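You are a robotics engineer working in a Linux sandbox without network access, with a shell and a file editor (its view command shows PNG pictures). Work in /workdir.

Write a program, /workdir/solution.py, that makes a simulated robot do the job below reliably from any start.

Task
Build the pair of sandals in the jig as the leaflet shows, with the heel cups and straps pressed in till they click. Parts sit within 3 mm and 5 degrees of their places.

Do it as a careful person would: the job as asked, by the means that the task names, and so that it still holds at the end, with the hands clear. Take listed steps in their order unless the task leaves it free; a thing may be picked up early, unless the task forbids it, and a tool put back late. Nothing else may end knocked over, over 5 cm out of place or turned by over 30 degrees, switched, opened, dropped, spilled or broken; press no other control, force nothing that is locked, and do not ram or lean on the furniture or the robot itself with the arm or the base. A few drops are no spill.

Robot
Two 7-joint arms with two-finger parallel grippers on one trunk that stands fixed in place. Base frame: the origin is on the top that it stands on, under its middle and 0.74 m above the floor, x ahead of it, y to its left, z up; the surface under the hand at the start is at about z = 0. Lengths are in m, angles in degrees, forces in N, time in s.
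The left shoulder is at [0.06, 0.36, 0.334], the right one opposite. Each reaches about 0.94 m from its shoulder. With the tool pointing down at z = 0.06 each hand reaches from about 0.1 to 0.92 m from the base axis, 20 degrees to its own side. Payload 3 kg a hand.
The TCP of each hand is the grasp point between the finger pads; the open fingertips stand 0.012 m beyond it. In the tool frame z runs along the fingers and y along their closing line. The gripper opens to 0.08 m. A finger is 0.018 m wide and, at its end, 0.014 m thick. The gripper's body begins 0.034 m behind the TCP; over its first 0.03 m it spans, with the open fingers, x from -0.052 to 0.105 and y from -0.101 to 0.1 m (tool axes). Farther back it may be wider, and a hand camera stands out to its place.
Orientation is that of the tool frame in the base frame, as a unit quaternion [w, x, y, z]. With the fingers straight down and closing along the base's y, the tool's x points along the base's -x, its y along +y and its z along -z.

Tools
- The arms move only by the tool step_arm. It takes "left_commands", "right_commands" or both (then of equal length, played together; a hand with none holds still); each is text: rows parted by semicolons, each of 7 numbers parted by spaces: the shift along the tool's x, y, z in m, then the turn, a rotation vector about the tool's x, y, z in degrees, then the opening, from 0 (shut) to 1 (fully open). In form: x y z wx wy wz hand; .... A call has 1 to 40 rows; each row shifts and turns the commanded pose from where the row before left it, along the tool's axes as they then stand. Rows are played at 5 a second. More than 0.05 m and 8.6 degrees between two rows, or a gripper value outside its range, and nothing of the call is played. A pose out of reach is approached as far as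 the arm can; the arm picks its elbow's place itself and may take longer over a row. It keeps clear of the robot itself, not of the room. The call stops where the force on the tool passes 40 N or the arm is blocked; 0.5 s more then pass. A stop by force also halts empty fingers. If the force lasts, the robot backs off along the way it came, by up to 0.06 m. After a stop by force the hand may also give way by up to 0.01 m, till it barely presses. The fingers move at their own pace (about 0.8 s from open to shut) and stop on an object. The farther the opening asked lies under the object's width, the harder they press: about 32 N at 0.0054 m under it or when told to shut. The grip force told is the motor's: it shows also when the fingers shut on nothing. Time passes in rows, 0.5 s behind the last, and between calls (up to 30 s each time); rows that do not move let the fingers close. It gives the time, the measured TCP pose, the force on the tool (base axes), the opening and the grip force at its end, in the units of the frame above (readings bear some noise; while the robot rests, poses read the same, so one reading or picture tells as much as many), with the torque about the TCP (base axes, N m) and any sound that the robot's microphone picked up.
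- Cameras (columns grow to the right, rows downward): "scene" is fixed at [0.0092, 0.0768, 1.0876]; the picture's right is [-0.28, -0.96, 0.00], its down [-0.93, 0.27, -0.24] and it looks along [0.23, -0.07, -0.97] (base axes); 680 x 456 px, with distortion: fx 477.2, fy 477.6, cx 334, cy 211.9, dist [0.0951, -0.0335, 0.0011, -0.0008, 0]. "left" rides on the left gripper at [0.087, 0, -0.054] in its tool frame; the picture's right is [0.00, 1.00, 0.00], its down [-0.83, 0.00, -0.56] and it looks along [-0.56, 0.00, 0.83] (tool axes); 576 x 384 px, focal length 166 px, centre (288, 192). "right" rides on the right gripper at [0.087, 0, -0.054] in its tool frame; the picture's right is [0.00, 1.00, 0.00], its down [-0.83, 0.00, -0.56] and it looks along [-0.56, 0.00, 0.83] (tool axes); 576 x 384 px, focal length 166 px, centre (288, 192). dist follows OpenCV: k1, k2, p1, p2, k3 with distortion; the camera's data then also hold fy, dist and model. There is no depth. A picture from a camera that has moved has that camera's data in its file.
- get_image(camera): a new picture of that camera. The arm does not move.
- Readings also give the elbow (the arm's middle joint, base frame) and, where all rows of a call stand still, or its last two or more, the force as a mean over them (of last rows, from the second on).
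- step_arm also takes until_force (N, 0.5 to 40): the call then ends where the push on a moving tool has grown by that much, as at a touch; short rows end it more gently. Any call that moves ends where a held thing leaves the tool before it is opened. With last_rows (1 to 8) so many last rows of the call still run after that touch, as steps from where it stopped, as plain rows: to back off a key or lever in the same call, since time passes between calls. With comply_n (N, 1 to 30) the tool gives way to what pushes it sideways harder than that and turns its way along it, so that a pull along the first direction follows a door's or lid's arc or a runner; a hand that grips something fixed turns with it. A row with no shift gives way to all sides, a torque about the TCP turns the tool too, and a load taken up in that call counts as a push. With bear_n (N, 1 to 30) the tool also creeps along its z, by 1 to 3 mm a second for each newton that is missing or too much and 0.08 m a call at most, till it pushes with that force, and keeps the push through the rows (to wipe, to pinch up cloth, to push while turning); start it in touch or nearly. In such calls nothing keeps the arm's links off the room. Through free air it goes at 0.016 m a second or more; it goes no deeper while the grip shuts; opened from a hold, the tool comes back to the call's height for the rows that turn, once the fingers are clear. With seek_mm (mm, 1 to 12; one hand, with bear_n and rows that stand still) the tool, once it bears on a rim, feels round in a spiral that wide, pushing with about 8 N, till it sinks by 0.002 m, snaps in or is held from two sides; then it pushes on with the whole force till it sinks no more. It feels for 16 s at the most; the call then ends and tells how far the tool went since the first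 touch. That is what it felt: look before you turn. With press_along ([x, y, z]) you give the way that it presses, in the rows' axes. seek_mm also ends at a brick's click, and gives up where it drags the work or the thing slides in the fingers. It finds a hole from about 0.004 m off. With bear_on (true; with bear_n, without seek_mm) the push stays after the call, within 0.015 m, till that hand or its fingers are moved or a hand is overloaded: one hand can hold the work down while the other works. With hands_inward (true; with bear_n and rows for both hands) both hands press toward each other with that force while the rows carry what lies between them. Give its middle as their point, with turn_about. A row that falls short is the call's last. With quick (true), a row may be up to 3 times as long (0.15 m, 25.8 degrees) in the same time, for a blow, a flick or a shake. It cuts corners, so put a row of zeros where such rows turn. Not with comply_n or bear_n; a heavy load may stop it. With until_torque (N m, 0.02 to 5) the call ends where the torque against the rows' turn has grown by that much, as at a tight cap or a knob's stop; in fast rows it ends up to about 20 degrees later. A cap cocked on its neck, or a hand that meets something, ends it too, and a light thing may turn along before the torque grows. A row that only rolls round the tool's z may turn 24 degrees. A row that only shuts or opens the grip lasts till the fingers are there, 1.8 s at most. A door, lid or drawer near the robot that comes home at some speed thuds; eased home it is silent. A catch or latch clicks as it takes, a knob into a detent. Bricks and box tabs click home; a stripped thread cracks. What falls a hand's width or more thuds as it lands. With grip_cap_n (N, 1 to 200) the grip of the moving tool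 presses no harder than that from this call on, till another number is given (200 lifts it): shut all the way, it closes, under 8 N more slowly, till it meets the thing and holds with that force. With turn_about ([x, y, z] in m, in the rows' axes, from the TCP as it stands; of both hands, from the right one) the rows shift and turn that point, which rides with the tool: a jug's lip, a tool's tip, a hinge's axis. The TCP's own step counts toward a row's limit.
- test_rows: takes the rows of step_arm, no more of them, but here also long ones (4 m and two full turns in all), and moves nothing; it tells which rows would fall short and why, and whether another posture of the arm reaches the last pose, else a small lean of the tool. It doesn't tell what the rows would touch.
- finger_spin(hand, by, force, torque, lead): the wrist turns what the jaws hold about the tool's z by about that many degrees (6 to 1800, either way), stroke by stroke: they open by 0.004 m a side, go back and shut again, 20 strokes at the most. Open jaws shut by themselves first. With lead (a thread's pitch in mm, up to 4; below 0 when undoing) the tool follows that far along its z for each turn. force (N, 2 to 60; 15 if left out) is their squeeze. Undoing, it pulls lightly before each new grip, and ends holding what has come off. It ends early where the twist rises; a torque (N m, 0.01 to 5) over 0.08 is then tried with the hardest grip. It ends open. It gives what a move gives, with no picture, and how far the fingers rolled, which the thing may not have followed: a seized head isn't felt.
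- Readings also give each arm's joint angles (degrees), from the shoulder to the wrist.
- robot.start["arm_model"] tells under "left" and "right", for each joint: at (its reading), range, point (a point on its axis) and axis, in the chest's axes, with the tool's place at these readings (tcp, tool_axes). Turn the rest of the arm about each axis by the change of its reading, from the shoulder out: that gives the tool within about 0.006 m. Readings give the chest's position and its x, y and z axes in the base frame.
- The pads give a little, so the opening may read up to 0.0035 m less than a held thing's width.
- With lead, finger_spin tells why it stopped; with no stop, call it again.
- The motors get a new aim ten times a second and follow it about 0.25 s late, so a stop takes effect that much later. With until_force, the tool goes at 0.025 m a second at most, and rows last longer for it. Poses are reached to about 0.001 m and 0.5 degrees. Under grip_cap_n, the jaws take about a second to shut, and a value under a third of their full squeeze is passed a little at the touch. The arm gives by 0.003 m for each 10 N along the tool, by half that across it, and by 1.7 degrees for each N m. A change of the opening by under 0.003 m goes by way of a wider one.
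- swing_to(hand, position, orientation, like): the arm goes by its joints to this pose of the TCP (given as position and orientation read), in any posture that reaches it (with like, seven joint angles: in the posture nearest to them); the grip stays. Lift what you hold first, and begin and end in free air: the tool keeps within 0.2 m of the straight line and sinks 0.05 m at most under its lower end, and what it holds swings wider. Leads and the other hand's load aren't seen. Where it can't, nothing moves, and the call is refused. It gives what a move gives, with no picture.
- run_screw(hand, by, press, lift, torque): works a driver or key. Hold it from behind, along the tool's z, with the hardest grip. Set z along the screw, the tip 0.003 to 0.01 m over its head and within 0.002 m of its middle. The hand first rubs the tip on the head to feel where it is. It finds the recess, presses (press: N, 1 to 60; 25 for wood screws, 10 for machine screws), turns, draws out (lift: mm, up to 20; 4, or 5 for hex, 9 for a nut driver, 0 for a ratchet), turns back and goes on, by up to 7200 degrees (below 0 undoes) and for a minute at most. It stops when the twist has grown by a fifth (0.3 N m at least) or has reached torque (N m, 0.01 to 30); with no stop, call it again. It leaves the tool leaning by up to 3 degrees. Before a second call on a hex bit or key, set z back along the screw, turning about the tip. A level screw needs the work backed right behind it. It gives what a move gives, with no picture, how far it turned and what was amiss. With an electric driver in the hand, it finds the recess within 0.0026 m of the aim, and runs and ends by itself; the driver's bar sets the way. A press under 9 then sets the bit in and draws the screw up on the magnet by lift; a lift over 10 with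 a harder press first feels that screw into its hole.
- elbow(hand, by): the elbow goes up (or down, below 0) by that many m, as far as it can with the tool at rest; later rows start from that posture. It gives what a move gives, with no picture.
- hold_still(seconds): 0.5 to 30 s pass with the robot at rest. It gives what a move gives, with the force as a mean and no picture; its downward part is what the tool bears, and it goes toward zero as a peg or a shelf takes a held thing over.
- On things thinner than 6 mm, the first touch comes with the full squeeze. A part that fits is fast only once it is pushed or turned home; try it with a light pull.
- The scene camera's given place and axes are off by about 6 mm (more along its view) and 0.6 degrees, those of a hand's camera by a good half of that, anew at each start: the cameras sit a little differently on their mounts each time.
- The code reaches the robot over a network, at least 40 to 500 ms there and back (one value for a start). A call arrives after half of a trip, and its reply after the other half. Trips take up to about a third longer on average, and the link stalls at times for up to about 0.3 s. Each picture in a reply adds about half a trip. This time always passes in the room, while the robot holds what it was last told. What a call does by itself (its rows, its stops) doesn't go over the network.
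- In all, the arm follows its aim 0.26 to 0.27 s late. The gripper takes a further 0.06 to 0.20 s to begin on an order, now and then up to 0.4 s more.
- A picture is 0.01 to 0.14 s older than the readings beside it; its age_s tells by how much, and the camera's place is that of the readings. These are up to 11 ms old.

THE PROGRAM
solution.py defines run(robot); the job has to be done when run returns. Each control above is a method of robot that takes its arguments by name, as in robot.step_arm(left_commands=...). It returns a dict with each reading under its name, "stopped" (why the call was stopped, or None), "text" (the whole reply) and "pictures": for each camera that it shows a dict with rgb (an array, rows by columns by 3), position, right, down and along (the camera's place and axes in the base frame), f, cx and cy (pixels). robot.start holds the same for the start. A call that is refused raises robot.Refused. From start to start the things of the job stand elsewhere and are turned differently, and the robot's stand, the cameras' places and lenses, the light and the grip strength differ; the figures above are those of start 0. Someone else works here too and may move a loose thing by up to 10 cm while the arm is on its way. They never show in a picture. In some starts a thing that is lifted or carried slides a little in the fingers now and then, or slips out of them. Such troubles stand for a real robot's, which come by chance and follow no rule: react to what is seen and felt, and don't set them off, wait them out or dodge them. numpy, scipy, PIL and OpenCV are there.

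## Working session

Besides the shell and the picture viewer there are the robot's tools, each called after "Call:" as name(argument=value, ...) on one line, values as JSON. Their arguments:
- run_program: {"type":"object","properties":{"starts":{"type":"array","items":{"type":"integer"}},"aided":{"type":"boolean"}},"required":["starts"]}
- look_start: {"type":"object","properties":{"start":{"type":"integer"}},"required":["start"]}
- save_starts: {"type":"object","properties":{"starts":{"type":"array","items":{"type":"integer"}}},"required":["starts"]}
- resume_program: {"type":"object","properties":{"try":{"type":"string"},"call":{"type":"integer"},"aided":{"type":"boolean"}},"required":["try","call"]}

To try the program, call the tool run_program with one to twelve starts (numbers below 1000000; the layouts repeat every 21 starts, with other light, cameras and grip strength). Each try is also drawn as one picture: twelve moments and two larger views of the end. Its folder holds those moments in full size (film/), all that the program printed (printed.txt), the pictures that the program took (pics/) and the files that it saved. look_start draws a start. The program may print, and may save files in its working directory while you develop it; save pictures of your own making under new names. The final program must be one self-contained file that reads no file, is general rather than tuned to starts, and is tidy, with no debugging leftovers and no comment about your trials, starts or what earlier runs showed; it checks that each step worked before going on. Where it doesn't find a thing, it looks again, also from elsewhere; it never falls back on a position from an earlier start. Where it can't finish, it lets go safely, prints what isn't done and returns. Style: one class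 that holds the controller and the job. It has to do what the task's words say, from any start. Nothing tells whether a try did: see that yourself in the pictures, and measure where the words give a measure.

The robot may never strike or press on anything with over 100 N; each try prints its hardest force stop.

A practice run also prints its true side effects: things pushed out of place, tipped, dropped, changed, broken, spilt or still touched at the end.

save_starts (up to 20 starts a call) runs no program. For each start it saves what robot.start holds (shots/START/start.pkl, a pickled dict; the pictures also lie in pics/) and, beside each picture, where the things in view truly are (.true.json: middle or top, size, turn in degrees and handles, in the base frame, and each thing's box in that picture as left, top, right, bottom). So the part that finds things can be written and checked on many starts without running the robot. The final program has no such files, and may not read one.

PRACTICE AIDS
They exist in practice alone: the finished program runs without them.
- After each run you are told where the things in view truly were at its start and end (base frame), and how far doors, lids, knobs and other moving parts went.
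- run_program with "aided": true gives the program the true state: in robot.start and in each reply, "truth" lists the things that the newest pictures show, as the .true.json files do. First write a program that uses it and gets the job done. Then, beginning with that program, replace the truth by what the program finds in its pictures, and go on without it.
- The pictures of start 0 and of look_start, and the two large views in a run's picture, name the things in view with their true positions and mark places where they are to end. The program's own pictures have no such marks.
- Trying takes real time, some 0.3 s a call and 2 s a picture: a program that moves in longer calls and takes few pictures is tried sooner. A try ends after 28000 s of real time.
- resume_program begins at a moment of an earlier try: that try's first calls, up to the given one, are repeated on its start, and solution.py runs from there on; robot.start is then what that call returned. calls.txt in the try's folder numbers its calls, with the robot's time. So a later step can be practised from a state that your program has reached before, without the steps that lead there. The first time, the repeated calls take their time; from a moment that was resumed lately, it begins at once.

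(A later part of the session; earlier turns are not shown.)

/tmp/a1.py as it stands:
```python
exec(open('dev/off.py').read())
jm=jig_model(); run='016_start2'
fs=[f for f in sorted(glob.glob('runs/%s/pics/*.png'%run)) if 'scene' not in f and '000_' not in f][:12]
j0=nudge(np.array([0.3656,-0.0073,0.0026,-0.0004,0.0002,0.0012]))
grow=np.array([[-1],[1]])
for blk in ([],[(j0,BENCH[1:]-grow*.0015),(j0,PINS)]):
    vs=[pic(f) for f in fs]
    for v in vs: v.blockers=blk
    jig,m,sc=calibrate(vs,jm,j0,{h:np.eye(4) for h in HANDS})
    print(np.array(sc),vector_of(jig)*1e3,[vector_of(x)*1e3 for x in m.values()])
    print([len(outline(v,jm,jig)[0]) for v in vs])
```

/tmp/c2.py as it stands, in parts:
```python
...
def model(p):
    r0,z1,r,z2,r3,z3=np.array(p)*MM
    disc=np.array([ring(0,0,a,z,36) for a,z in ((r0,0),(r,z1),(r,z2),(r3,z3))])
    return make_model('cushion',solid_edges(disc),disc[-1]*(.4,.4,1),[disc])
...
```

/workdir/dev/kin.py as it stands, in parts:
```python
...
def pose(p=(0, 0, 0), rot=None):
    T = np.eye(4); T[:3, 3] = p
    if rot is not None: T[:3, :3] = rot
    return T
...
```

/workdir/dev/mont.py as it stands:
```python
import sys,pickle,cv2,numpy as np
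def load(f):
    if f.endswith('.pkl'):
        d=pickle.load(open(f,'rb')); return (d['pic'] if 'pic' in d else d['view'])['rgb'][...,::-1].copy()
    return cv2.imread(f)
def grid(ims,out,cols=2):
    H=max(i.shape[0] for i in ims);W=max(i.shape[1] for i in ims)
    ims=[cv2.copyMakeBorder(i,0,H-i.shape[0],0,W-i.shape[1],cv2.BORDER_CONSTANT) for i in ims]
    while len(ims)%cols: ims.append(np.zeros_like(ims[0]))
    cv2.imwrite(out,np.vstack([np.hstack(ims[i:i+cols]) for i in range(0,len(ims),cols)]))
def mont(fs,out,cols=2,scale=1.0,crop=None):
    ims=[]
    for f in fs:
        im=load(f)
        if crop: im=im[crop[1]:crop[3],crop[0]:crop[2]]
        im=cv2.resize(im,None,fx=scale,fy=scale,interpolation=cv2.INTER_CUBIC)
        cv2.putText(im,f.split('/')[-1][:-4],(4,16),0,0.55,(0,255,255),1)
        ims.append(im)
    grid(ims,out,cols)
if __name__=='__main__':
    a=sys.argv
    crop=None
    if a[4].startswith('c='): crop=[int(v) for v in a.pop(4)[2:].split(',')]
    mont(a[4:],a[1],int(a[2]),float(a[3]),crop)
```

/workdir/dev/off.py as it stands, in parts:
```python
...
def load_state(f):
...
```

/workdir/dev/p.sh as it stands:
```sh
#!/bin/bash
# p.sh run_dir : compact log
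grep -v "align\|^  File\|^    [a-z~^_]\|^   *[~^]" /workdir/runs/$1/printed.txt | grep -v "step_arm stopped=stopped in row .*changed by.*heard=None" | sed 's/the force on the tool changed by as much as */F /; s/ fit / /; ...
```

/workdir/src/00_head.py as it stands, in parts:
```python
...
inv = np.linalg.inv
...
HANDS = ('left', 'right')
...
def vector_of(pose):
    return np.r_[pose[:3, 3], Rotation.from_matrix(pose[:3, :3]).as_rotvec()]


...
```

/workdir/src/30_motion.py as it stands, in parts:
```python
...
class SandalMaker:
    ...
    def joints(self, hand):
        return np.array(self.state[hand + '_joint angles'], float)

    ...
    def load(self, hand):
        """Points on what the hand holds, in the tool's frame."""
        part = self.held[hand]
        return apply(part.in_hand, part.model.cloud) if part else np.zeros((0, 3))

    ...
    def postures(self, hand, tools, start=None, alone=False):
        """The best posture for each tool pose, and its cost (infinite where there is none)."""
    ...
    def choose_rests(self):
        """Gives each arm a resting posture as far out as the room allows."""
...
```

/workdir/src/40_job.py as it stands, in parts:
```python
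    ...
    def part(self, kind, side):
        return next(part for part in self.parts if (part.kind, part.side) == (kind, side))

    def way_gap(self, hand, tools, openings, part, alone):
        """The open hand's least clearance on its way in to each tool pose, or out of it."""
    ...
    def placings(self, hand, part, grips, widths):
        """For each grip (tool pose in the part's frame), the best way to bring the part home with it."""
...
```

Call:
run_program(starts=[0,4,6,9,13,19])

```text
start 0: the program ran to its end; ended at 159 s after 82 calls; force stops 0; side effects: none; picture: runs/026_start0/film.png
truly, at the start (base frame, m): left sandal outsole middle [0.412, 0.265, 0.02], turned 0.0 degrees; left sandal midsole middle [0.412, 0.07, 0.022], turned 0.0 degrees; left sandal footbed middle [0.412, 0.168, 0.02], turned 0.0 degrees; heel cushion middle [0.252, 0.045, 0.021], turned -90.0 degrees; right sandal outsole middle [0.412, -0.486, 0.02], turned 0.0 degrees; right sandal midsole middle [0.412, -0.291, 0.022], turned 0.0 degrees; right sandal footbed middle [0.412, -0.388, 0.02], turned 0.0 degrees; heel cushion middle [0.252, -0.265, 0.021], turned -90.0 degrees; heel cup middle [0.185, 0.177, 0.025], turned -174.0 degrees; instep strap middle [0.166, 0.259, 0.01], turned -131.0 degrees; toe strap middle [0.436, 0.333, 0.023], turned 83.0 degrees; heel cup middle [0.193, -0.343, 0.027], turned 108.0 degrees; instep strap middle [0.193, -0.195, 0.015], turned 0.0 degrees; toe strap middle [0.383, -0.574, 0.023], turned 6.0 degrees; sandal leaflet middle [0.642, -0.105, 0.133], turned -91.0 degrees; sandal jig middle [0.367, -0.11, 0.03], turned -90.0 degrees
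truly, at the end (base frame, m): left sandal outsole middle [0.367, -0.057, 0.024], turned 0.0 degrees; left sandal midsole middle [0.412, 0.07, 0.022], turned 0.0 degrees; left sandal footbed middle [0.412, 0.168, 0.02], turned 0.0 degrees; heel cushion middle [0.252, 0.045, 0.021], turned -90.0 degrees; right sandal outsole middle [0.412, -0.486, 0.02], turned 0.0 degrees; right sandal midsole middle [0.412, -0.291, 0.022], turned 0.0 degrees; right sandal footbed middle [0.412, -0.388, 0.02], turned 0.0 degrees; heel cushion middle [0.252, -0.265, 0.021], turned -90.0 degrees; heel cup middle [0.185, 0.177, 0.025], turned -174.0 degrees; toe strap middle [0.436, 0.333, 0.023], turned 83.0 degrees; heel cup middle [0.193, -0.343, 0.027], turned 108.0 degrees; instep strap middle [0.193, -0.195, 0.015], turned 0.0 degrees; toe strap middle [0.383, -0.574, 0.023], turned 6.0 degrees; sandal jig middle [0.367, -0.11, 0.03], turned -90.0 degrees; sandal board middle [0.367, -0.11, 0.015], turned -90.0 degrees; sandal leaflet middle [0.642, -0.105, 0.133], turned -91.0 degrees
 0.8163 doubt 0.4056 moved 1.181 [ 45.1 374.8  15.6   2.   -0.1  -0.3]
  126 c56  align [ 0.2857 -0.037   0.32  ] 0.2817
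  130 c58  gripped left 0.0509 0.04992 [ 0.0002 -0.0001  0.0003 -0.0007  0.0011  0.0055] [0.2, 0.4, 0.9]
  134 c61 f016 fit left outsole 0.8096 doubt 1.034 moved 2.506 [ 44.5 373.9  79.9   1.1   0.4   0.1]
  141 c67 f017 fit left outsole 0.6626 doubt 0.6435 moved 6.442 [-0.  53.  71.3 -1.4 -2.1 -0.1]
  141 c67  jig check 0.8139 doubt 0.1965 [-0.5389 -0.0365  0.546  -0.0007 -0.0057  2.7615]
  144 c68  align [-0.0804 -0.7812 -0.6638] 0.1724
  145 c69  align [0.3196 0.3188 0.2362] 0.2032
  145 c71 f018 fit left outsole 0.7497 doubt 0.7594 moved 6.515 [-0.7 53.2 50.1 -1.7  1.8  0.9]
  145 c71  jig check 0.8192 doubt 0.1806 [ 0.1529  0.0952 -0.206   0.017   0.0554  0.149 ]
  148 c72  align [-0.4748 -0.2717  0.2645] 0.2562
  148 c74 f019 fit left outsole 0.7205 doubt 0.7982 moved 0.8003 [ 0.5 53.2 53.1 -0.1  0.4  0. ]
  148 c74  jig check 0.7904 doubt 0.1903 [-0.1061 -0.0803 -0.0841 -0.0056  0.0407  0.1077]
  150 c75  align [ 0.0379  0.5535 -0.4481] 0.2798
  150 c76  align [-0.3621 -0.7465  0.1519] 0.2798
  151 c77  align [0.2379 0.5535 0.0519] 0.2798
      c78 step_arm stopped=stopped in row 16 (left hand): the force on the tool changed by as much as  heard=None
  155 c78  lowered stopped in row 16 (left hand): 5.201 [0.1967 0.7268] [0.0, 0.5, 0.3] 
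  159 c82 f020 fit left outsole 0.7704 doubt 0.329 moved 2.386 [ 1.3 53.2 19.8 -0.   0.  -0.6]
The left outsole is in place.
==== right outsole from call 82
Trying again: there is no room to grip a outsole.
      plan_pick:1423 <- pick:1430 <- complete:1691
Trying again: there is no room to grip a outsole.
      plan_pick:1423 <- pick:1430 <- complete:1691
Trying again: there is no room to grip a outsole.
      plan_pick:1423 <- pick:1430 <- complete:1691
Trying again: there is no room to grip a outsole.
      plan_pick:1423 <- pick:1430 <- complete:1691
Trying again: there is no room to grip a outsole.
      plan_pick:1423 <- pick:1430 <- complete:1691
Trying again: there is no room to grip a outsole.
      plan_pick:1423 <- pick:1430 <- complete:1691
Trying again: there is no room to grip a outsole.
      plan_pick:1423 <- pick:1430 <- complete:1691
Trying again: there is no room to grip a outsole.
      plan_pick:1423 <- pick:1430 <- complete:1691
Trying again: there is no room to grip a outsole.
      plan_pick:1423 <- pick:1430 <- complete:1691
DEV STOP too many troubles
real 304 s, cpu 81 s

start 4: the program ran to its end; ended at 102 s after 52 calls; force stops 0; side effects: none; picture: runs/026_start4/film.png
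truly, at the start (base frame, m): left sandal outsole middle [0.412, 0.465, 0.02], turned 0.0 degrees; left sandal midsole middle [0.412, 0.27, 0.022], turned 0.0 degrees; left sandal footbed middle [0.412, 0.368, 0.02], turned 0.0 degrees; heel cushion middle [0.252, 0.245, 0.021], turned -90.0 degrees; right sandal outsole middle [0.412, -0.285, 0.02], turned 0.0 degrees; right sandal midsole middle [0.412, -0.09, 0.022], turned 0.0 degrees; right sandal footbed middle [0.412, -0.188, 0.02], turned 0.0 degrees; heel cushion middle [0.252, -0.065, 0.021], turned -90.0 degrees; heel cup middle [0.157, 0.452, 0.025], turned 48.0 degrees; instep strap middle [0.389, 0.545, 0.03], turned -133.0 degrees; toe strap middle [0.185, 0.204, 0.015], turned -11.0 degrees; heel cup middle [0.377, -0.368, 0.025], turned -151.0 degrees; instep strap middle [0.183, -0.209, 0.03], turned 83.0 degrees; toe strap middle [0.172, -0.286, 0.023], turned -32.0 degrees
truly, at the end (base frame, m): left sandal outsole middle [0.412, 0.465, 0.02], turned 0.0 degrees; left sandal midsole middle [0.412, 0.27, 0.022], turned 0.0 degrees; left sandal footbed middle [0.412, 0.368, 0.02], turned 0.0 degrees; heel cushion middle [0.252, 0.245, 0.021], turned -90.0 degrees; right sandal outsole middle [0.412, -0.285, 0.02], turned 0.0 degrees; right sandal midsole middle [0.412, -0.09, 0.022], turned 0.0 degrees; right sandal footbed middle [0.412, -0.188, 0.02], turned 0.0 degrees; heel cushion middle [0.252, -0.065, 0.021], turned -90.0 degrees; heel cup middle [0.157, 0.452, 0.025], turned 48.0 degrees; instep strap middle [0.389, 0.545, 0.03], turned -133.0 degrees; toe strap middle [0.185, 0.204, 0.015], turned -11.0 degrees; heel cup middle [0.377, -0.368, 0.025], turned -151.0 degrees; instep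 strap middle [0.183, -0.209, 0.03], turned 83.0 degrees; toe strap middle [0.172, -0.286, 0.023], turned -32.0 degrees; sandal jig middle [0.367, 0.09, 0.03], turned -90.0 degrees; sandal board middle [0.367, 0.09, 0.015], turned -90.0 degrees
 -0.0021]
  102 c52 f001 fit left outsole 0.741 doubt 0.545 moved 621.7 [ 45.3 374.9  14.8   3.1   0.5  -0.1]
  102 c52 f002 fit right outsole 0.8854 doubt 0.3719 moved 502.1 [  45.  -376.4   16.8    0.9   -0.1    0. ]
  102 c52 f003 fit left midsole 0.886 doubt 0.4096 moved 493.4 [ 45.  180.7  17.   -0.6  -0.2   0.2]
  102 c52 f004 fit right midsole 0.9366 doubt 0.5771 moved 422.4 [  44.9 -181.1   17.3    0.7   -0.1   -0.1]
  102 c52 f005 fit left footbed 0.8465 doubt 0.3525 moved 552.6 [ 44.9 277.9  16.3  -0.5   0.    0. ]
  102 c52 f006 fit right footbed 0.92 doubt 0.3058 moved 453.5 [  45.  -278.5   17.    -0.     0.    -0.1]
  102 c52 f007 fit left cushion 0.7561 doubt 3.682 moved 263 [-114.5 -154.9   18.3  -10.   -10.     0. ]
  102 c52 f008 fit right cushion 0.8154 doubt 2.855 moved 351.4 [-115.3  154.7   16.    -0.1    0.1   -0.1]
  102 c52 f009 fit left instep strap 0.7327 doubt 0.7371 moved 294.5 [-183.9 -299.6   18.5   -1.9   -0.   -97.4]
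  102 c52 f010 fit right instep strap 0.7367 doubt 1.151 moved 693.3 [  22.9  455.2   17.9    1.2   -1.  -132.7]
  102 c52 f011 fit left toe strap 0.7394 doubt 0.793 moved 351.4 [-194.7 -376.2   18.7   -0.4   -0.3  148.1]
  102 c52 f012 fit right toe strap 0.7104 doubt 0.353 moved 297.6 [-181.9  108.8   14.7  -82.5   58.8   68.9]
  102 c52 f013 fit left heel cup 0.7243 doubt 2.317 moved 501 [-212.5  361.4   14.9    0.5    2.2   47.5]
  102 c52 f014 fit right heel cup 0.6939 doubt 0.5321 moved 568.2 [   9.2 -457.9   18.3    0.6    0.7 -151.1]
==== left outsole from call 52
Trying again: there is no room to grip a outsole.
      plan_pick:1423 <- pick:1430 <- complete:1691
Trying again: there is no room to grip a outsole.
      plan_pick:1423 <- pick:1430 <- complete:1691
Trying again: there is no room to grip a outsole.
      plan_pick:1423 <- pick:1430 <- complete:1691
Trying again: there is no room to grip a outsole.
      plan_pick:1423 <- pick:1430 <- complete:1691
Trying again: there is no room to grip a outsole.
      plan_pick:1423 <- pick:1430 <- complete:1691
Trying again: there is no room to grip a outsole.
      plan_pick:1423 <- pick:1430 <- complete:1691
Trying again: there is no room to grip a outsole.
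      plan_pick:1423 <- pick:1430 <- complete:1691
Trying again: there is no room to grip a outsole.
      plan_pick:1423 <- pick:1430 <- complete:1691
Trying again: there is no room to grip a outsole.
      plan_pick:1423 <- pick:1430 <- complete:1691
DEV STOP too many troubles
real 253 s, cpu 74 s

start 6: the program ran to its end; ended at 627 s after 368 calls; force stops 0; side effects: none; picture: runs/026_start6/film.png
truly, at the start (base frame, m): left sandal outsole middle [0.412, 0.365, 0.02], turned 0.0 degrees; left sandal midsole middle [0.412, 0.17, 0.022], turned 0.0 degrees; left sandal footbed middle [0.412, 0.268, 0.02], turned 0.0 degrees; heel cushion middle [0.252, 0.145, 0.021], turned -90.0 degrees; right sandal outsole middle [0.412, -0.385, 0.02], turned 0.0 degrees; right sandal midsole middle [0.412, -0.19, 0.022], turned 0.0 degrees; right sandal footbed middle [0.412, -0.288, 0.02], turned 0.0 degrees; heel cushion middle [0.252, -0.165, 0.021], turned -90.0 degrees; heel cup middle [0.186, 0.309, 0.025], turned -50.0 degrees; instep strap middle [0.202, 0.019, 0.03], turned 178.0 degrees; toe strap middle [0.185, 0.146, 0.024], turned -131.0 degrees; heel cup middle [0.182, -0.176, 0.025], turned -149.0 degrees; instep strap middle [0.325, -0.489, 0.01], turned 105.0 degrees; sandal leaflet middle [0.637, -0.01, 0.133], turned -90.0 degrees; sandal jig middle [0.367, -0.01, 0.03], turned -90.0 degrees; sandal board middle [0.367, -0.01, 0.015], turned -90.0 degrees
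truly, at the end (base frame, m): left sandal outsole middle [0.367, 0.043, 0.024], turned 1.0 degrees; left sandal midsole middle [0.366, 0.043, 0.032], turned 0.0 degrees; left sandal footbed middle [0.367, 0.042, 0.039], turned 0.0 degrees; heel cushion middle [0.304, 0.042, 0.04], turned -90.0 degrees; right sandal outsole middle [0.368, -0.062, 0.024], turned -1.0 degrees; right sandal midsole middle [0.368, -0.063, 0.032], turned 0.0 degrees; right sandal footbed middle [0.367, -0.063, 0.039], turned -1.0 degrees; heel cushion middle [0.304, -0.06, 0.04], turned -112.0 degrees; heel cup middle [0.186, 0.309, 0.025], turned -50.0 degrees; instep strap middle [0.202, 0.019, 0.03], turned 178.0 degrees; toe strap middle [0.185, 0.146, 0.024], turned -131.0 degrees; heel cup middle [0.182, -0.176, 0.025], turned -149.0 degrees; instep strap middle [0.325, -0.489, 0.01], turned 105.0 degrees; toe strap middle [0.166, -0.437, 0.023], turned 57.0 degrees; sandal board middle [0.367, -0.01, 0.015], turned -90.0 degrees; sandal jig middle [0.367, -0.01, 0.03], turned -90.0 degrees
7.   49.   35.  112.  -75.    6. -148.]
      refused c349 swing_to it found no way there; nothing moved [  37.   49.   35.  112.  -75.    6. -148.]
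      refused c350 swing_to it found no way there; nothing moved [  37.   49.   35.  112.  -75.    6. -148.]
Trying again: the right arm found no way to its goal.
      travel:1073 <- pick:1434 <- complete:1691
  607 c350  pick plan right 205 127.7 onward 33.06 width 0.008057 tool z [-0.0868  0.5018 -0.8606]
      refused c351 swing_to it found no way there; nothing moved [  45.   45.   27.  113.  -62.   -0. -156.]
      refused c352 swing_to it found no way there; nothing moved [  45.   45.   27.  113.  -62.   -0. -156.]
      refused c353 swing_to it found no way there; nothing moved [  45.   45.   27.  113.  -62.   -0. -156.]
Trying again: the right arm found no way to its goal.
      travel:1073 <- pick:1434 <- complete:1691
  607 c353  pick plan right 211 150.7 onward 30.42 width 0.008057 tool z [-0.0868  0.5018 -0.8606]
      refused c354 swing_to it found no way there; nothing moved [  48.   43.   24.  115.  -54.   -2. -163.]
      refused c355 swing_to it found no way there; nothing moved [  48.   43.   24.  115.  -54.   -2. -163.]
      refused c357 swing_to it found no way there; nothing moved [  48.   43.   24.  115.  -54.   -2. -163.]
Trying again: the right arm found no way to its goal.
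      travel:1073 <- pick:1434 <- complete:1691
  613 c357  pick plan right 205 155.8 onward 33.06 width 0.008057 tool z [-0.0868  0.5018 -0.8606]
      refused c359 swing_to it found no way there; nothing moved [  51.   43.   22.  117.  -44.   -4. -171.]
      refused c360 swing_to it found no way there; nothing moved [  51.   43.   22.  117.  -44.   -4. -171.]
      refused c362 swing_to it found no way there; nothing moved [  51.   43.   22.  117.  -44.   -4. -171.]
Trying again: the right arm found no way to its goal.
      travel:1073 <- pick:1434 <- complete:1691
  619 c362  pick plan right 202 169.1 onward 60.35 width 0.004913 tool z [-0.1696  0.2095 -0.963 ]
      refused c364 swing_to it found no way there; nothing moved [ 54.  40.  24. 110.  -6.  23. -53.]
      refused c366 swing_to it found no way there; nothing moved [ 54.  40.  24. 110.  -6.  23. -53.]
      refused c368 swing_to it found no way there; nothing moved [ 54.  40.  24. 110.  -6.  23. -53.]
Trying again: the right arm found no way to its goal.
      travel:1073 <- pick:1434 <- complete:1691
DEV STOP too many troubles
real 775 s, cpu 138 s

start 9: the program ran to its end; ended at 816 s after 449 calls; force stops 0; side effects: none; picture: runs/026_start9/film.png
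truly, at the start (base frame, m): left sandal outsole middle [0.412, 0.315, 0.02], turned 0.0 degrees; left sandal midsole middle [0.412, 0.12, 0.022], turned 0.0 degrees; left sandal footbed middle [0.412, 0.218, 0.02], turned 0.0 degrees; heel cushion middle [0.252, 0.095, 0.021], turned -90.0 degrees; right sandal outsole middle [0.412, -0.436, 0.02], turned 0.0 degrees; right sandal midsole middle [0.412, -0.241, 0.022], turned 0.0 degrees; right sandal footbed middle [0.412, -0.338, 0.02], turned 0.0 degrees; heel cushion middle [0.252, -0.215, 0.021], turned -90.0 degrees; heel cup middle [0.153, 0.001, 0.02], turned 78.0 degrees; instep strap middle [0.17, 0.272, 0.01], turned -101.0 degrees; toe strap middle [0.229, 0.397, 0.011], turned 76.0 degrees; heel cup middle [0.173, -0.043, 0.025], turned 146.0 degrees; instep strap middle [0.169, -0.172, 0.01], turned -86.0 degrees; toe strap middle [0.285, -0.478, 0.029], turned -180.0 degrees; sandal leaflet middle [0.644, -0.036, 0.133], turned -91.0 degrees; sandal jig middle [0.367, -0.06, 0.03], turned -90.0 degrees
truly, at the end (base frame, m): left sandal outsole middle [0.367, -0.007, 0.024], turned 0.0 degrees; left sandal midsole middle [0.367, -0.007, 0.032], turned 0.0 degrees; left sandal footbed middle [0.366, -0.008, 0.039], turned 0.0 degrees; heel cushion middle [0.302, -0.009, 0.04], turned -131.0 degrees; right sandal outsole middle [0.367, -0.113, 0.024], turned 0.0 degrees; right sandal midsole middle [0.367, -0.113, 0.032], turned 0.0 degrees; right sandal footbed middle [0.367, -0.113, 0.039], turned 0.0 degrees; heel cushion middle [0.305, -0.112, 0.04], turned -71.0 degrees; heel cup middle [0.3, -0.008, 0.048], turned 0.0 degrees; instep strap middle [0.17, 0.272, 0.01], turned -101.0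 degrees; toe strap middle [0.229, 0.397, 0.011], turned 76.0 degrees; heel cup middle [0.301, -0.113, 0.048], turned 0.0 degrees; instep strap middle [0.169, -0.172, 0.01], turned -86.0 degrees; toe strap middle [0.285, -0.478, 0.029], turned -180.0 degrees; sandal board middle [0.367, -0.06, 0.015], turned -90.0 degrees; sandal jig middle [0.367, -0.06, 0.03], turned -90.0 degrees
found no way there; nothing moved [ 21.  83.  73.  94. -72.  64. -59.]
      refused c429 swing_to it found no way there; nothing moved [ 21.  83.  73.  94. -72.  64. -59.]
      refused c431 swing_to it found no way there; nothing moved [ 21.  83.  73.  94. -72.  64. -59.]
Trying again: the right arm found no way to its goal.
      travel:1073 <- pick:1434 <- complete:1691
  777 c431  pick plan right 541 1075 onward inf width 0.005461 tool z [-0.2499  0.003  -0.9683]
      refused c433 swing_to it found no way there; nothing moved [ 34.  64.  53.  92. -42.  53. -85.]
      refused c434 swing_to it found no way there; nothing moved [ 34.  64.  53.  92. -42.  53. -85.]
      refused c435 swing_to it found no way there; nothing moved [ 34.  64.  53.  92. -42.  53. -85.]
Trying again: the right arm found no way to its goal.
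      travel:1073 <- pick:1434 <- complete:1691
  784 c435  pick plan left 593 1078 onward inf width 0.005093 tool z [ 0.009   0.0145 -0.9999]
      refused c441 swing_to it found no way there; nothing moved [  32.    5.  -22.  173. -148.   -2.  -50.]
      refused c442 swing_to it found no way there; nothing moved [  32.    5.  -22.  173. -148.   -2.  -50.]
      refused c443 swing_to it found no way there; nothing moved [  32.    5.  -22.  173. -148.   -2.  -50.]
Trying again: the left arm found no way to its goal.
      travel:1073 <- pick:1434 <- complete:1691
  802 c443  pick plan left 581 1061 onward inf width 0.005093 tool z [ 0.009   0.0145 -0.9999]
      refused c444 swing_to it found no way there; nothing moved [  24.    6.  -14.  173. -148.   -1.  -51.]
      refused c445 swing_to it found no way there; nothing moved [  24.    6.  -14.  173. -148.   -1.  -51.]
      refused c446 swing_to it found no way there; nothing moved [  24.    6.  -14.  173. -148.   -1.  -51.]
Trying again: the left arm found no way to its goal.
      travel:1073 <- pick:1434 <- complete:1691
  802 c446  pick plan left 593 1077 onward inf width 0.005093 tool z [ 0.009   0.0145 -0.9999]
      refused c447 swing_to it found no way there; nothing moved [  32.    5.  -22.  173. -148.   -2.  -50.]
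      refused c448 swing_to it found no way there; nothing moved [  32.    5.  -22.  173. -148.   -2.  -50.]
      refused c449 swing_to it found no way there; nothing moved [  32.    5.  -22.  173. -148.   -2.  -50.]
Trying again: the left arm found no way to its goal.
      travel:1073 <- pick:1434 <- complete:1691
DEV STOP too many troubles
real 1034 s, cpu 214 s

start 13: the program ran to its end; ended at 1019 s after 612 calls; force stops 0; side effects: none; picture: runs/026_start13/film.png
truly, at the start (base frame, m): left sandal outsole middle [0.412, 0.465, 0.02], turned 0.0 degrees; left sandal midsole middle [0.412, 0.27, 0.022], turned 0.0 degrees; left sandal footbed middle [0.412, 0.368, 0.02], turned 0.0 degrees; heel cushion middle [0.252, 0.245, 0.021], turned -90.0 degrees; right sandal outsole middle [0.412, -0.285, 0.02], turned 0.0 degrees; right sandal midsole middle [0.412, -0.09, 0.022], turned 0.0 degrees; right sandal footbed middle [0.412, -0.188, 0.02], turned 0.0 degrees; heel cushion middle [0.252, -0.065, 0.021], turned -90.0 degrees; heel cup middle [0.251, 0.32, 0.036], turned 0.0 degrees; instep strap middle [0.195, 0.134, 0.015], turned 0.0 degrees; toe strap middle [0.189, 0.299, 0.023], turned 28.0 degrees; heel cup middle [0.233, -0.367, 0.025], turned -129.0 degrees; instep strap middle [0.157, -0.112, 0.01], turned 124.0 degrees; toe strap middle [0.191, -0.005, 0.023], turned 30.0 degrees; sandal leaflet middle [0.639, 0.101, 0.133], turned -91.0 degrees; sandal jig middle [0.367, 0.09, 0.03], turned -90.0 degrees
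truly, at the end (base frame, m): left sandal outsole middle [0.366, 0.142, 0.024], turned 0.0 degrees; left sandal midsole middle [0.366, 0.142, 0.032], turned 0.0 degrees; left sandal footbed middle [0.366, 0.142, 0.039], turned 0.0 degrees; right sandal outsole middle [0.366, 0.038, 0.024], turned 0.0 degrees; right sandal midsole middle [0.367, 0.038, 0.032], turned 0.0 degrees; right sandal footbed middle [0.366, 0.038, 0.039], turned 0.0 degrees; heel cushion middle [0.302, 0.038, 0.04], turned -153.0 degrees; heel cup middle [0.3, 0.142, 0.048], turned -1.0 degrees; instep strap middle [0.378, 0.146, 0.053], turned 0.0 degrees; toe strap middle [0.189, 0.299, 0.023], turned 28.0 degrees; heel cup middle [0.3, 0.038, 0.048], turned 0.0 degrees; toe strap middle [0.191, -0.005, 0.023], turned 30.0 degrees; sandal board middle [0.367, 0.09, 0.015], turned -90.0 degrees; sandal jig middle [0.367, 0.09, 0.03], turned -90.0 degrees
bt 0.4604 moved 0.7454 [  11.   -55.5   41.8   -0.2   -0.1 -179.9]
The right instep strap is in place.
==== left toe strap from call 557
  903 c563 f117 fit left toe strap 0.8405 doubt 0.5298 moved 0.7262 [-177.2  209.7   27.7  173.5   42.8    0.9]
  903 c563  pick plan right 647 363.8 onward inf width 0.0702 tool z [-0.4286 -0.2502 -0.8682]
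  918 c568 f118 fit left toe strap 0.8645 doubt 0.5439 moved 0.5068 [-176.8  209.9   27.7  173.5   42.7    0.8]
  919 c569  align [ 0.462   0.3213 -0.3334] 0.245
Trying again: the fingers met something on their way to the toe strap.
      pick:1443 <- complete:1691
  936 c579 f119 fit left toe strap 0.8236 doubt 0.5876 moved 0.4256 [-177.1  209.8   27.4  173.4   42.9    0.8]
  936 c579  pick plan right 695 370.7 onward inf width 0.0702 tool z [-0.4292 -0.2512 -0.8676]
Trying again: the right arm found no way to its goal.
      travel:1073 <- pick:1434 <- complete:1691
  944 c581  pick plan right 647 399.9 onward inf width 0.0702 tool z [-0.4292 -0.2512 -0.8676]
  963 c586 f120 fit left toe strap 0.8665 doubt 0.5338 moved 0.2922 [-177.   209.9   27.6  173.3   43.1    0.5]
  964 c587  align [0.0123 0.289  0.2086] 0.3036
Trying again: the fingers met something on their way to the toe strap.
      pick:1443 <- complete:1691
  982 c597 f121 fit left toe strap 0.8319 doubt 0.568 moved 0.7132 [-177.   209.5   27.8  173.9   42.6    0.8]
  982 c597  pick plan right 695 406.4 onward inf width 0.0702 tool z [-0.4321 -0.244  -0.8682]
Trying again: the right arm found no way to its goal.
      travel:1073 <- pick:1434 <- complete:1691
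  989 c598  pick plan right 697 421.2 onward inf width 0.0702 tool z [-0.2173 -0.1333 -0.967 ]
      refused c601 swing_to it found no way there; nothing moved [ 29.  84.  77.  80. -68.  82.  77.]
      refused c604 swing_to it found no way there; nothing moved [ 29.  84.  77.  80. -68.  82.  77.]
      refused c606 swing_to it found no way there; nothing moved [ 29.  84.  77.  80. -68.  82.  77.]
Trying again: the right arm found no way to its goal.
      travel:1073 <- pick:1434 <- complete:1691
 1006 c606  pick plan right 647 425.5 onward inf width 0.0702 tool z [-0.4321 -0.244  -0.8682]
 1016 c610 f122 fit left toe strap 0.867 doubt 0.5462 moved 0.6236 [-177.1  210.1   27.9  173.9   42.8    0.5]
 1017 c611  align [ 0.3055 -0.2296  0.2628] 0.3456
Trying again: the fingers met something on their way to the toe strap.
      pick:1443 <- complete:1691
DEV STOP too many troubles
real 1273 s, cpu 265 s

start 19: the program ran to its end; ended at 976 s after 549 calls; force stops 1, the hardest at 40 N; side effects: none; picture: runs/026_start19/film.png
truly, at the start (base frame, m): left sandal outsole middle [0.362, 0.365, 0.02], turned 0.0 degrees; left sandal midsole middle [0.362, 0.17, 0.022], turned 0.0 degrees; left sandal footbed middle [0.362, 0.268, 0.02], turned 0.0 degrees; heel cushion middle [0.202, 0.145, 0.021], turned -90.0 degrees; right sandal outsole middle [0.362, -0.386, 0.02], turned 0.0 degrees; right sandal midsole middle [0.362, -0.191, 0.022], turned 0.0 degrees; right sandal footbed middle [0.362, -0.288, 0.02], turned 0.0 degrees; heel cushion middle [0.202, -0.165, 0.021], turned -90.0 degrees; heel cup middle [0.201, 0.22, 0.036], turned 0.0 degrees; instep strap middle [0.153, 0.122, 0.015], turned 38.0 degrees; toe strap middle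 [0.121, 0.228, 0.01], turned 150.0 degrees; heel cup middle [0.222, -0.464, 0.025], turned 90.0 degrees; instep strap middle [0.121, -0.116, 0.01], turned 99.0 degrees; toe strap middle [0.11, -0.196, 0.023], turned -112.0 degrees; sandal leaflet middle [0.586, -0.149, 0.133], turned -90.0 degrees; sandal jig middle [0.317, -0.01, 0.03], turned -90.0 degrees
truly, at the end (base frame, m): left sandal outsole middle [0.318, 0.043, 0.024], turned 0.0 degrees; left sandal midsole middle [0.318, 0.044, 0.032], turned 0.0 degrees; left sandal footbed middle [0.318, 0.043, 0.039], turned -1.0 degrees; heel cushion middle [0.254, 0.044, 0.04], turned 108.0 degrees; right sandal outsole middle [0.317, -0.062, 0.024], turned 0.0 degrees; right sandal midsole middle [0.317, -0.062, 0.032], turned 0.0 degrees; right sandal footbed middle [0.317, -0.062, 0.039], turned 0.0 degrees; heel cushion middle [0.254, -0.062, 0.04], turned -50.0 degrees; heel cup middle [0.251, 0.043, 0.048], turned 0.0 degrees; instep strap middle [0.329, 0.047, 0.053], turned 0.0 degrees; toe strap middle [0.121, 0.228, 0.01], turned 150.0 degrees; heel cup middle [0.25, -0.062, 0.048], turned 0.0 degrees; instep strap middle [0.328, -0.066, 0.053], turned 0.0 degrees; toe strap middle [0.11, -0.196, 0.023], turned -112.0 degrees; sandal board middle [0.317, -0.01, 0.015], turned -90.0 degrees; sandal jig middle [0.317, -0.01, 0.03], turned -90.0 degrees
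   refused c527 swing_to it found no way there; nothing moved [34. 56. 44. 95. -3. 69. 53.]
      refused c529 swing_to it found no way there; nothing moved [34. 56. 44. 95. -3. 69. 53.]
Trying again: the left arm found no way to its goal.
      travel:1073 <- pick:1434 <- complete:1691
  946 c529  pick plan left 298 311 onward inf width 0.02 tool z [-0.6447  0.2602 -0.7188]
      refused c531 swing_to it found no way there; nothing moved [ 26.  65.  55.  95. -16.  72.  61.]
      refused c532 swing_to it found no way there; nothing moved [ 26.  65.  55.  95. -16.  72.  61.]
      refused c534 swing_to it found no way there; nothing moved [ 26.  65.  55.  95. -16.  72.  61.]
Trying again: the left arm found no way to its goal.
      travel:1073 <- pick:1434 <- complete:1691
  953 c534  pick plan left 252 331.3 onward inf width 0.02 tool z [-0.6447  0.2602 -0.7188]
      refused c536 swing_to it found no way there; nothing moved [ 21.  71.  63.  96. -25.  73.  68.]
      refused c537 swing_to it found no way there; nothing moved [ 21.  71.  63.  96. -25.  73.  68.]
      refused c539 swing_to it found no way there; nothing moved [ 21.  71.  63.  96. -25.  73.  68.]
Trying again: the left arm found no way to its goal.
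      travel:1073 <- pick:1434 <- complete:1691
  960 c539  pick plan left 274 350 onward inf width 0.02 tool z [-0.6447  0.2602 -0.7188]
      refused c541 swing_to it found no way there; nothing moved [ 17.  85.  73.  93. -41.  81.  76.]
      refused c542 swing_to it found no way there; nothing moved [ 17.  85.  73.  93. -41.  81.  76.]
      refused c544 swing_to it found no way there; nothing moved [ 17.  85.  73.  93. -41.  81.  76.]
Trying again: the left arm found no way to its goal.
      travel:1073 <- pick:1434 <- complete:1691
  967 c544  pick plan left 298 370 onward inf width 0.02 tool z [-0.6447  0.2602 -0.7188]
      refused c546 swing_to it found no way there; nothing moved [45. 50. 31. 95. 10. 71. 45.]
      refused c547 swing_to it found no way there; nothing moved [45. 50. 31. 95. 10. 71. 45.]
      refused c549 swing_to it found no way there; nothing moved [45. 50. 31. 95. 10. 71. 45.]
Trying again: the left arm found no way to its goal.
      travel:1073 <- pick:1434 <- complete:1691
  975 c549  pick plan left 252 418.3 onward inf width 0.02 tool z [-0.6447  0.2602 -0.7188]
Trying again: the left arm found no way to its goal.
      travel:1073 <- pick:1434 <- complete:1691
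DEV STOP too many troubles
real 1262 s, cpu 261 s
```

```bash
cd /workdir; for r in 0 4 6 9 13 19; do echo "######## $r"; grep -n "Trying\|====\|refused\|40 N\|passed" runs/026_start$r/printed.txt | cut -c1-150 | awk '{k=$0; sub(/^[0-9]+: */,"",k); sub(/c[0-9]+/,"",k); if (k!=p) print; p=k}' | head -48; done
```

```text
######## 0
18:==== left outsole from call 51
40:==== right outsole from call 82
41:Trying again: there is no room to grip a outsole.
######## 4
18:==== left outsole from call 52
19:Trying again: there is no room to grip a outsole.
######## 6
18:==== left outsole from call 52
33:==== right outsole from call 76
55:==== left midsole from call 110
71:==== right midsole from call 137
90:==== left footbed from call 166
108:==== right footbed from call 196
123:==== left cushion from call 224
145:==== right cushion from call 260
164:==== left heel cup from call 292
167:      refused c302 swing_to it found no way there; nothing moved [ 47.  43.  31. 110. -17.  24. -44.]
170:Trying again: the right arm found no way to its goal.
173:      refused c307 swing_to it found no way there; nothing moved [ 41.  47.  37. 109. -29.  26. -36.]
176:Trying again: the right arm found no way to its goal.
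182:Trying again: the fingers met something on their way to the heel cup.
192:      refused c348 swing_to it found no way there; nothing moved [  37.   49.   35.  112.  -75.    6. -148.]
195:Trying again: the right arm found no way to its goal.
198:      refused c351 swing_to it found no way there; nothing moved [  45.   45.   27.  113.  -62.   -0. -156.]
201:Trying again: the right arm found no way to its goal.
204:      refused c354 swing_to it found no way there; nothing moved [  48.   43.   24.  115.  -54.   -2. -163.]
207:Trying again: the right arm found no way to its goal.
210:      refused c359 swing_to it found no way there; nothing moved [  51.   43.   22.  117.  -44.   -4. -171.]
213:Trying again: the right arm found no way to its goal.
216:      refused c364 swing_to it found no way there; nothing moved [ 54.  40.  24. 110.  -6.  23. -53.]
219:Trying again: the right arm found no way to its goal.
######## 9
21:==== left outsole from call 49
37:==== right outsole from call 74
58:==== left midsole from call 106
83:==== right midsole from call 143
98:==== left footbed from call 171
113:==== right footbed from call 202
130:==== left cushion from call 232
149:==== right cushion from call 265
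168:==== right heel cup from call 297
186:==== left heel cup from call 335
215:==== left instep strap from call 396
218:      refused c408 swing_to it found no way there; nothing moved [ 39.  55.  43.  98. -30.  41. -76.]
221:Trying again: the right arm found no way to its goal.
224:      refused c413 swing_to it found no way there; nothing moved [ 32.  67.  56.  92. -47.  55. -83.]
227:Trying again: the right arm found no way to its goal.
230:      refused c418 swing_to it found no way there; nothing moved [ 29.  65.  56.  96. -49.  49. -67.]
233:Trying again: the right arm found no way to its goal.
236:      refused c423 swing_to it found no way there; nothing moved [ 24.  85.  74.  90. -70.  69. -75.]
239:Trying again: the right arm found no way to its goal.
242:      refused c428 swing_to it found no way there; nothing moved [ 21.  83.  73.  94. -72.  64. -59.]
245:Trying again: the right arm found no way to its goal.
248:      refused c433 swing_to it found no way there; nothing moved [ 34.  64.  53.  92. -42.  53. -85.]
251:Trying again: the right arm found no way to its goal.
254:      refused c441 swing_to it found no way there; nothing moved [  32.    5.  -22.  173. -148.   -2.  -50.]
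257:Trying again: the left arm found no way to its goal.
260:      refused c444 swing_to it found no way there; nothing moved [  24.    6.  -14.  173. -148.   -1.  -51.]
263:Trying again: the left arm found no way to its goal.
266:      refused c447 swing_to it found no way there; nothing moved [  32.    5.  -22.  173. -148.   -2.  -50.]
269:Trying again: the left arm found no way to its goal.
######## 13
18:==== left outsole from call 52
38:==== right outsole from call 81
57:==== left midsole from call 113
72:==== right midsole from call 139
89:==== left footbed from call 167
104:==== right footbed from call 192
119:==== left cushion from call 217
142:==== right cushion from call 255
178:==== left heel cup from call 308
196:==== right heel cup from call 343
202:Trying again: the fingers met something on their way to the heel cup.
222:      refused c426 swing_to it found no way there; nothing moved [-43. -30. 102. 159. -49.  -2. -67.]
234:==== left instep strap from call 443
258:==== right instep strap from call 498
259:      refused c503 swing_to it found no way there; nothing moved [ -40.   21.  106.  148.  -20.   86. -135.]
286:==== left toe strap from call 557
291:Trying again: the fingers met something on their way to the toe strap.
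295:Trying again: the right arm found no way to its goal.
300:Trying again: the fingers met something on their way to the toe strap.
304:Trying again: the right arm found no way to its goal.
307:      refused c601 swing_to it found no way there; nothing moved [ 29.  84.  77.  80. -68.  82.  77.]
310:Trying again: the right arm found no way to its goal.
315:Trying again: the fingers met something on their way to the toe strap.
######## 19
19:==== left outsole from call 50
21:Trying again: the right arm found no way to its goal.
38:==== right outsole from call 77
52:==== left midsole from call 105
69:==== right midsole from call 132
87:==== left footbed from call 163
105:==== right footbed from call 191
123:==== left cushion from call 221
142:==== right cushion from call 254
166:==== right heel cup from call 291
173:      refused c310 swing_to it found no way there; nothing moved [ 24.  -9.  -3. 158. -87.  -9.  69.]
181:      c324 step_arm stopped=stopped in row 2 (right hand): the force on the tool passed its limit at 40 heard=None
185:==== left heel cup from call 328
195:Trying again: the heel cup has moved in the fingers.
209:==== left instep strap from call 376
234:==== right instep strap from call 428
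243:Trying again: the instep strap could not be handed over.
271:==== left toe strap from call 513
274:      refused c525 swing_to it found no way there; nothing moved [34. 56. 44. 95. -3. 69. 53.]
277:Trying again: the left arm found no way to its goal.
280:      refused c531 swing_to it found no way there; nothing moved [ 26.  65.  55.  95. -16.  72.  61.]
283:Trying again: the left arm found no way to its goal.
286:      refused c536 swing_to it found no way there; nothing moved [ 21.  71.  63.  96. -25.  73.  68.]
289:Trying again: the left arm found no way to its goal.
292:      refused c541 swing_to it found no way there; nothing moved [ 17.  85.  73.  93. -41.  81.  76.]
295:Trying again: the left arm found no way to its goal.
298:      refused c546 swing_to it found no way there; nothing moved [45. 50. 31. 95. 10. 71. 45.]
301:Trying again: the left arm found no way to its goal.
```

```bash
cd /workdir; export OMP_NUM_THREADS=1 OPENBLAS_NUM_THREADS=1; cat > /tmp/t2.py <<'E'
exec(open('dev/off.py').read())
for f,side in (('runs/026_start0/state_82.pkl','right'),('runs/026_start4/state_52.pkl','left')):
    s=load_state(f); s.choose_rests()
    p=s.part('outsole',side); g=p.model.grasps; tools=p.pose@g.tools
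    print(vector_of(inv(s.jig)@p.pose)*[1e3,1e3,1e3,57,57,57])
    for h in HANDS:
        print(h,s.way_gap(h,tools,g.openings,p,True)*1e3, s.postures(h,tools,s.joints(h),True)[1], s.placings(h,p,g.tools,g.widths).costs)
    for q in s.parts: print(q.kind,q.side,q.known,vector_of(inv(s.jig)@q.pose)*[1e3,1e3,1e3,57,57,57])
E
python3 /tmp/t2.py
```

```text
[  45.15 -376.23   15.11    1.59    0.13   -0.18]
left [-0.53 -0.53 -0.23 -0.23 -2.01 -2.01  0.98  0.98] [inf inf inf inf inf inf inf inf] [51.36 67.59 39.34 55.57 53.96 65.68 41.94 53.67]
right [-0.53 -0.53 -0.23 -0.23 -2.01 -2.01  0.98  0.98] [27.02 48.87 27.08 50.12 34.8  36.38 35.35 37.12] [47.25 75.31 35.34 63.77 76.21 94.3  47.39 80.81]
outsole left True [ 1.3  53.21 19.79 -0.03  0.05 -0.61]
outsole right True [  45.15 -376.23   15.11    1.59    0.13   -0.18]
midsole left True [ 45.78 180.86  17.16   0.53  -0.32  -0.11]
midsole right True [  44.84 -180.87   16.65    1.     -0.3    -0.25]
footbed left True [ 46.28 277.91  16.91  -0.55  -0.07  -0.05]
footbed right True [  44.69 -278.12   16.03    0.97   -0.27   -0.09]
cushion left True [-115.19 -154.44   16.18    0.03    0.01   -1.53]
cushion right True [-114.14  156.1    15.99   -0.01    0.     -0.25]
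heel cup left True [-177.29 -230.21   19.4    20.92    5.86  107.  ]
heel cup right True [-182.34  287.45   17.35   -0.85    0.81 -172.58]
instep strap left True [-189.54  371.      8.58    6.32  -88.37    5.29]
instep strap right True [-184.88  -77.71   13.88   26.11   77.35  -24.23]
toe strap left True [ 70.33 442.57  17.82  -0.46   0.43  82.55]
toe strap right True [  15.57 -464.2    17.12    0.47   -0.48    6.1 ]
[ 45.29 374.87  14.79   3.09   0.49  -0.13]
left [-1.03 -1.03 -0.6  -0.6  -2.19 -2.19 -2.18 -2.18] [20.06 55.99 19.89 56.34 29.95 55.57 29.8  56.11] [47.01 71.85 35.17 59.82 57.55 81.76 50.79 70.26]
right [-1.03 -1.03 -0.6  -0.6  -2.19 -2.19 -2.18 -2.18] [inf inf inf inf inf inf inf inf] [53.07 69.28 41.05 57.27 54.94 67.33 42.95 55.34]
outsole left True [ 45.29 374.87  14.79   3.09   0.49  -0.13]
outsole right True [  44.98 -376.39   16.75    0.89   -0.09    0.04]
midsole left True [ 45.   180.75  16.98  -0.63  -0.17   0.16]
midsole right True [  44.93 -181.14   17.33    0.73   -0.11   -0.06]
footbed left True [ 44.95 277.94  16.26  -0.54   0.     0.05]
footbed right True [  44.98 -278.46   17.     -0.03    0.02   -0.05]
cushion left True [-114.5  -154.88   18.26   -9.91   -9.95    0.05]
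cushion right True [-115.31  154.74   16.03   -0.09    0.11   -0.1 ]
heel cup left True [-212.49  361.38   14.9     0.48    2.17   47.2 ]
heel cup right True [   9.17 -457.89   18.34    0.59    0.67 -150.28]
instep strap left True [-183.85 -299.61   18.5    -0.05    1.86   82.15]
instep strap right True [ 22.94 455.22  17.93  -0.85  -0.95  47.09]
toe strap left True [-194.73 -376.17   18.7     0.2    -0.33  -31.73]
toe strap right True [-181.93  108.83   14.69  -58.16  -81.64  -66.54]
```

```bash
cd /workdir; sed -n 296,312p runs/026_start6/calls.txt | cut -c1-420; dev/p.sh 026_start6 200 | sed -n '/==== left heel/,$p' | head -36; ls runs/026_start6 | grep -v "^f[0-9]"
```

```text
296 511.8 s get_image
297 513.5 s swing_to
298 516.5 s swing_to
299 516.8 s get_image
300 521.5 s swing_to
301 523.4 s swing_to
302 525.5 s swing_to
303 527.3 s swing_to
304 530.5 s swing_to
305 534.2 s swing_to
306 536.8 s swing_to
307 537.9 s swing_to
308 539.2 s step_arm
309 539.5 s get_image
310 541.8 s swing_to
311 543.0 s swing_to
312 545.4 s step_arm
==== left heel cup from call 292
 516 c299 f066 left heel cup 0.8004 doubt 0.4927 moved 1.226 [-181.4 318.4 19. 0.3 0.5 -50.6]
 516 c299 pick plan right 202 128.3 onward 60.35 width 0.004913 tool z [-0.1672 0.2093 -0.9635]
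 refused c302 swing_to it found no way there; nothing moved [47. 43. 31. 110. -17. 24. -44.]
 refused c304 swing_to it found no way there; nothing moved [47. 43. 31. 110. -17. 24. -44.]
 refused c306 swing_to it found no way there; nothing moved [47. 43. 31. 110. -17. 24. -44.]
Trying again: the right arm found no way to its goal.
 travel:1073 <- pick:1434 <- complete:1691
 527 c306 pick plan right 178 125.1 onward 72.95 width 0.004913 tool z [-0.1672 0.2093 -0.9635]
 refused c307 swing_to it found no way there; nothing moved [41. 47. 37. 109. -29. 26. -36.]
 refused c308 swing_to it found no way there; nothing moved [41. 47. 37. 109. -29. 26. -36.]
 refused c310 swing_to it found no way there; nothing moved [41. 47. 37. 109. -29. 26. -36.]
Trying again: the right arm found no way to its goal.
 travel:1073 <- pick:1434 <- complete:1691
 530 c310 pick plan right 261 128.3 onward 52.27 width 0.007233 tool z [-0.2473 0.0977 -0.964 ]
 539 c315 f067 left heel cup 0.796 doubt 0.8139 moved 1.624 [-182.5 318.2 18.1 0.2 0.6 -49.9]
Trying again: the fingers met something on their way to the heel cup.
 pick:1443 <- complete:1691
 562 c327 f068 left heel cup 0.8048 doubt 0.3886 moved 1.582 [-181.4 318.3 19. 0.6 0.5 -49.7]
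 562 c327 pick plan right 255 152.6 onward 64.09 width 0.007233 tool z [-0.2471 0.0986 -0.964 ]
 575 c333 f069 left heel cup 0.7947 doubt 0.7873 moved 1.398 [-182.2 318.2 18.1 0.3 0.7 -49.9]
Trying again: the fingers met something on their way to the heel cup.
 pick:1443 <- complete:1691
 595 c344 f070 left heel cup 0.7966 doubt 0.4462 moved 1.011 [-181.6 318.4 18.8 0.4 0.6 -50.1]
 595 c344 pick plan right 211 152 onward 30.42 width 0.008057 tool z [-0.0868 0.5018 -0.8606]
 refused c348 swing_to it found no way there; nothing moved [37. 49. 35. 112. -75. 6. -148.]
 refused c349 swing_to it found no way there; nothing moved [37. 49. 35. 112. -75. 6. -148.]
 refused c350 swing_to it found no way there; nothing moved [37. 49. 35. 112. -75. 6. -148.]
Trying again: the right arm found no way to its goal.
 travel:1073 <- pick:1434 <- complete:1691
 607 c350 pick plan right 205 127.7 onward 33.06 width 0.008057 tool z [-0.0868 0.5018 -0.8606]
 refused c351 swing_to it found no way there; nothing moved [45. 45. 27. 113. -62. -0. -156.]
 refused c352 swing_to it found no way there; nothing moved [45. 45. 27. 113. -62. -0. -156.]
 refused c353 swing_to it found no way there; nothing moved [45. 45. 27. 113. -62. -0. -156.]
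Trying again: the right arm found no way to its goal.
 travel:1073 <- pick:1434 <- complete:1691
calls.txt
film
film.png
pics
printed.txt
solution.py
state_110.pkl
state_137.pkl
state_166.pkl
state_196.pkl
state_224.pkl
state_260.pkl
state_292.pkl
state_52.pkl
state_76.pkl
```

```bash
cd /workdir; cat dev/k1.py dev/a1.py | head -60; python3 - <<'E'
import pickle
d=pickle.load(open('shots/0/start.pkl','rb')); print(d.keys()); print(d['text'][:1500] if 'text' in d else '')
E
```

```text
import pickle, numpy as np, itertools
from scipy.spatial.transform import Rotation as Rot
np.set_printoptions(suppress=True,linewidth=160,precision=4)
DH=[(0,.333,0),(0,0,-90),(0,.316,90),(.0825,0,90),(-.0825,.384,-90),(0,0,90),(.088,0,90)]
def fk(q):
    T=np.eye(4);out=[]
    for (a,d,al),t in zip(DH,q):
        A=np.eye(4);A[:3,:3]=Rot.from_euler('XZ',[al,t],degrees=True).as_matrix();A[:3,3]=[a,-d*np.sin(np.radians(al)),d*np.cos(np.radians(al))]
        T=T@A;out.append(T)
    return out
for s in range(0,20,3):
    d=pickle.load(open(f'shots/{s}/start.pkl','rb'))
    for h,sg in(('left',-1),('right',1)):
        m=d['arm_model'][h];J=np.array(m['at'])
        q=np.array([sg*J[0],J[1],sg*J[2],-J[3],sg*J[4],180-J[5],0])
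        F=fk(q)
        dots=[np.dot(F[i][:3,2],m['axis'][i]) for i in range(7)]
        tcp=F[6]@[0,0,0.207,1]
        Rt=np.array(m['tool_axes']).T
        rel=F[6][:3,:3].T@Rt
        print(s,h,np.round(dots,3),tcp[:3]+[0.06,-sg*0.36,0]-np.array(d[h+'_position']),np.degrees(np.arctan2(rel[1,0],rel[0,0])).round(2),J[6],rel[2,2].round(4), d['chest position'])
exec(open('src/00_head.py').read()); exec(open('dev/proto.py').read())
import glob
class R: start=pickle.load(open('shots/8/start.pkl','rb'))
j=Job(R); j.state['left_joint angles']=READY+[-30,0,0,0,0,0,0]
log=pickle.load(open(sorted(glob.glob('runs/*/swings.pkl'))[-1],'rb'))
np.set_printoptions(suppress=True,linewidth=200)
ok=[l for l in log if l[2] is not None]; print(len(log),len(ok))
dq=np.array([np.abs(l[2]-l[1]).max() for l in ok]); print('dq pct',np.percentile(dq,[10,50,75,90,95,100]).round(1), 'stops',[l[3] for l in ok if l[3]])
print('pose err',np.percentile([l[4][0]*1e3 for l in ok],[50,90,100]).round(2))
print('accepted clear',np.sort([j.clear('right',l[2][None])[0] for l in ok])[:14].round(3))
for l in ok:
    if np.abs(l[2]-l[1]).max()>20: print('far',l[0].round(),l[1].round(),l[2].round())
for a,q,r,m,_ in log:
    if r is None: print(a.round(),q.round(),'%.3f %.3f'%(j.clear('right',q[None])[0],j.clear('right',np.linspace(a,q,30)).min()),m[:14])
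dict_keys(['stopped', 'text', 'time_s', 'left_position', 'left_orientation', 'left_force', 'left_torque', 'left_grip_width', 'left_finger_force', 'left_joint angles', 'left_elbow', 'right_position', 'right_orientation', 'right_force', 'right_torque', 'right_grip_width', 'right_finger_force', 'right_joint angles', 'right_elbow', 'chest position', 'chest axes', 'pictures', 'arm_model'])
time_s: 0.0
left_position: [0.6403, 0.2199, 0.256]
left_orientation: [0.0, 0.0, 1.0, 0.0]
left_force: [-0.8, -0.3, 0.7]
left_torque: [-0.04, -0.02, -0.02]
left_grip_width: 0.08
left_finger_force: 0.0
left_joint angles: [9.7, 12.8, 4.1, 113.5, -1.1, 53.7, 14.3]
left_elbow: [0.2062, 0.3267, 0.6232]
right_position: [0.5559, -0.308, 0.2493]
right_orientation: [0.0, 0.0, 1.0, 0.0]
right_force: [-0.7, 0.4, -0.2]
right_torque: [0.02, 0.01, 0.0]
right_grip_width: 0.0799
right_finger_force: 0.1
right_joint angles: [4.5, -2.1, 1.4, 134.3, 0.1, 47.9, 5.9]
right_elbow: [0.1285, -0.3515, 0.6525]
chest position: [0.0, -0.0, 0.3339]
chest axes: [[1.0, -0.0002, 0.0], [0.0002, 1.0, 0.0], [0.0, 0.0, 1.0]]
```

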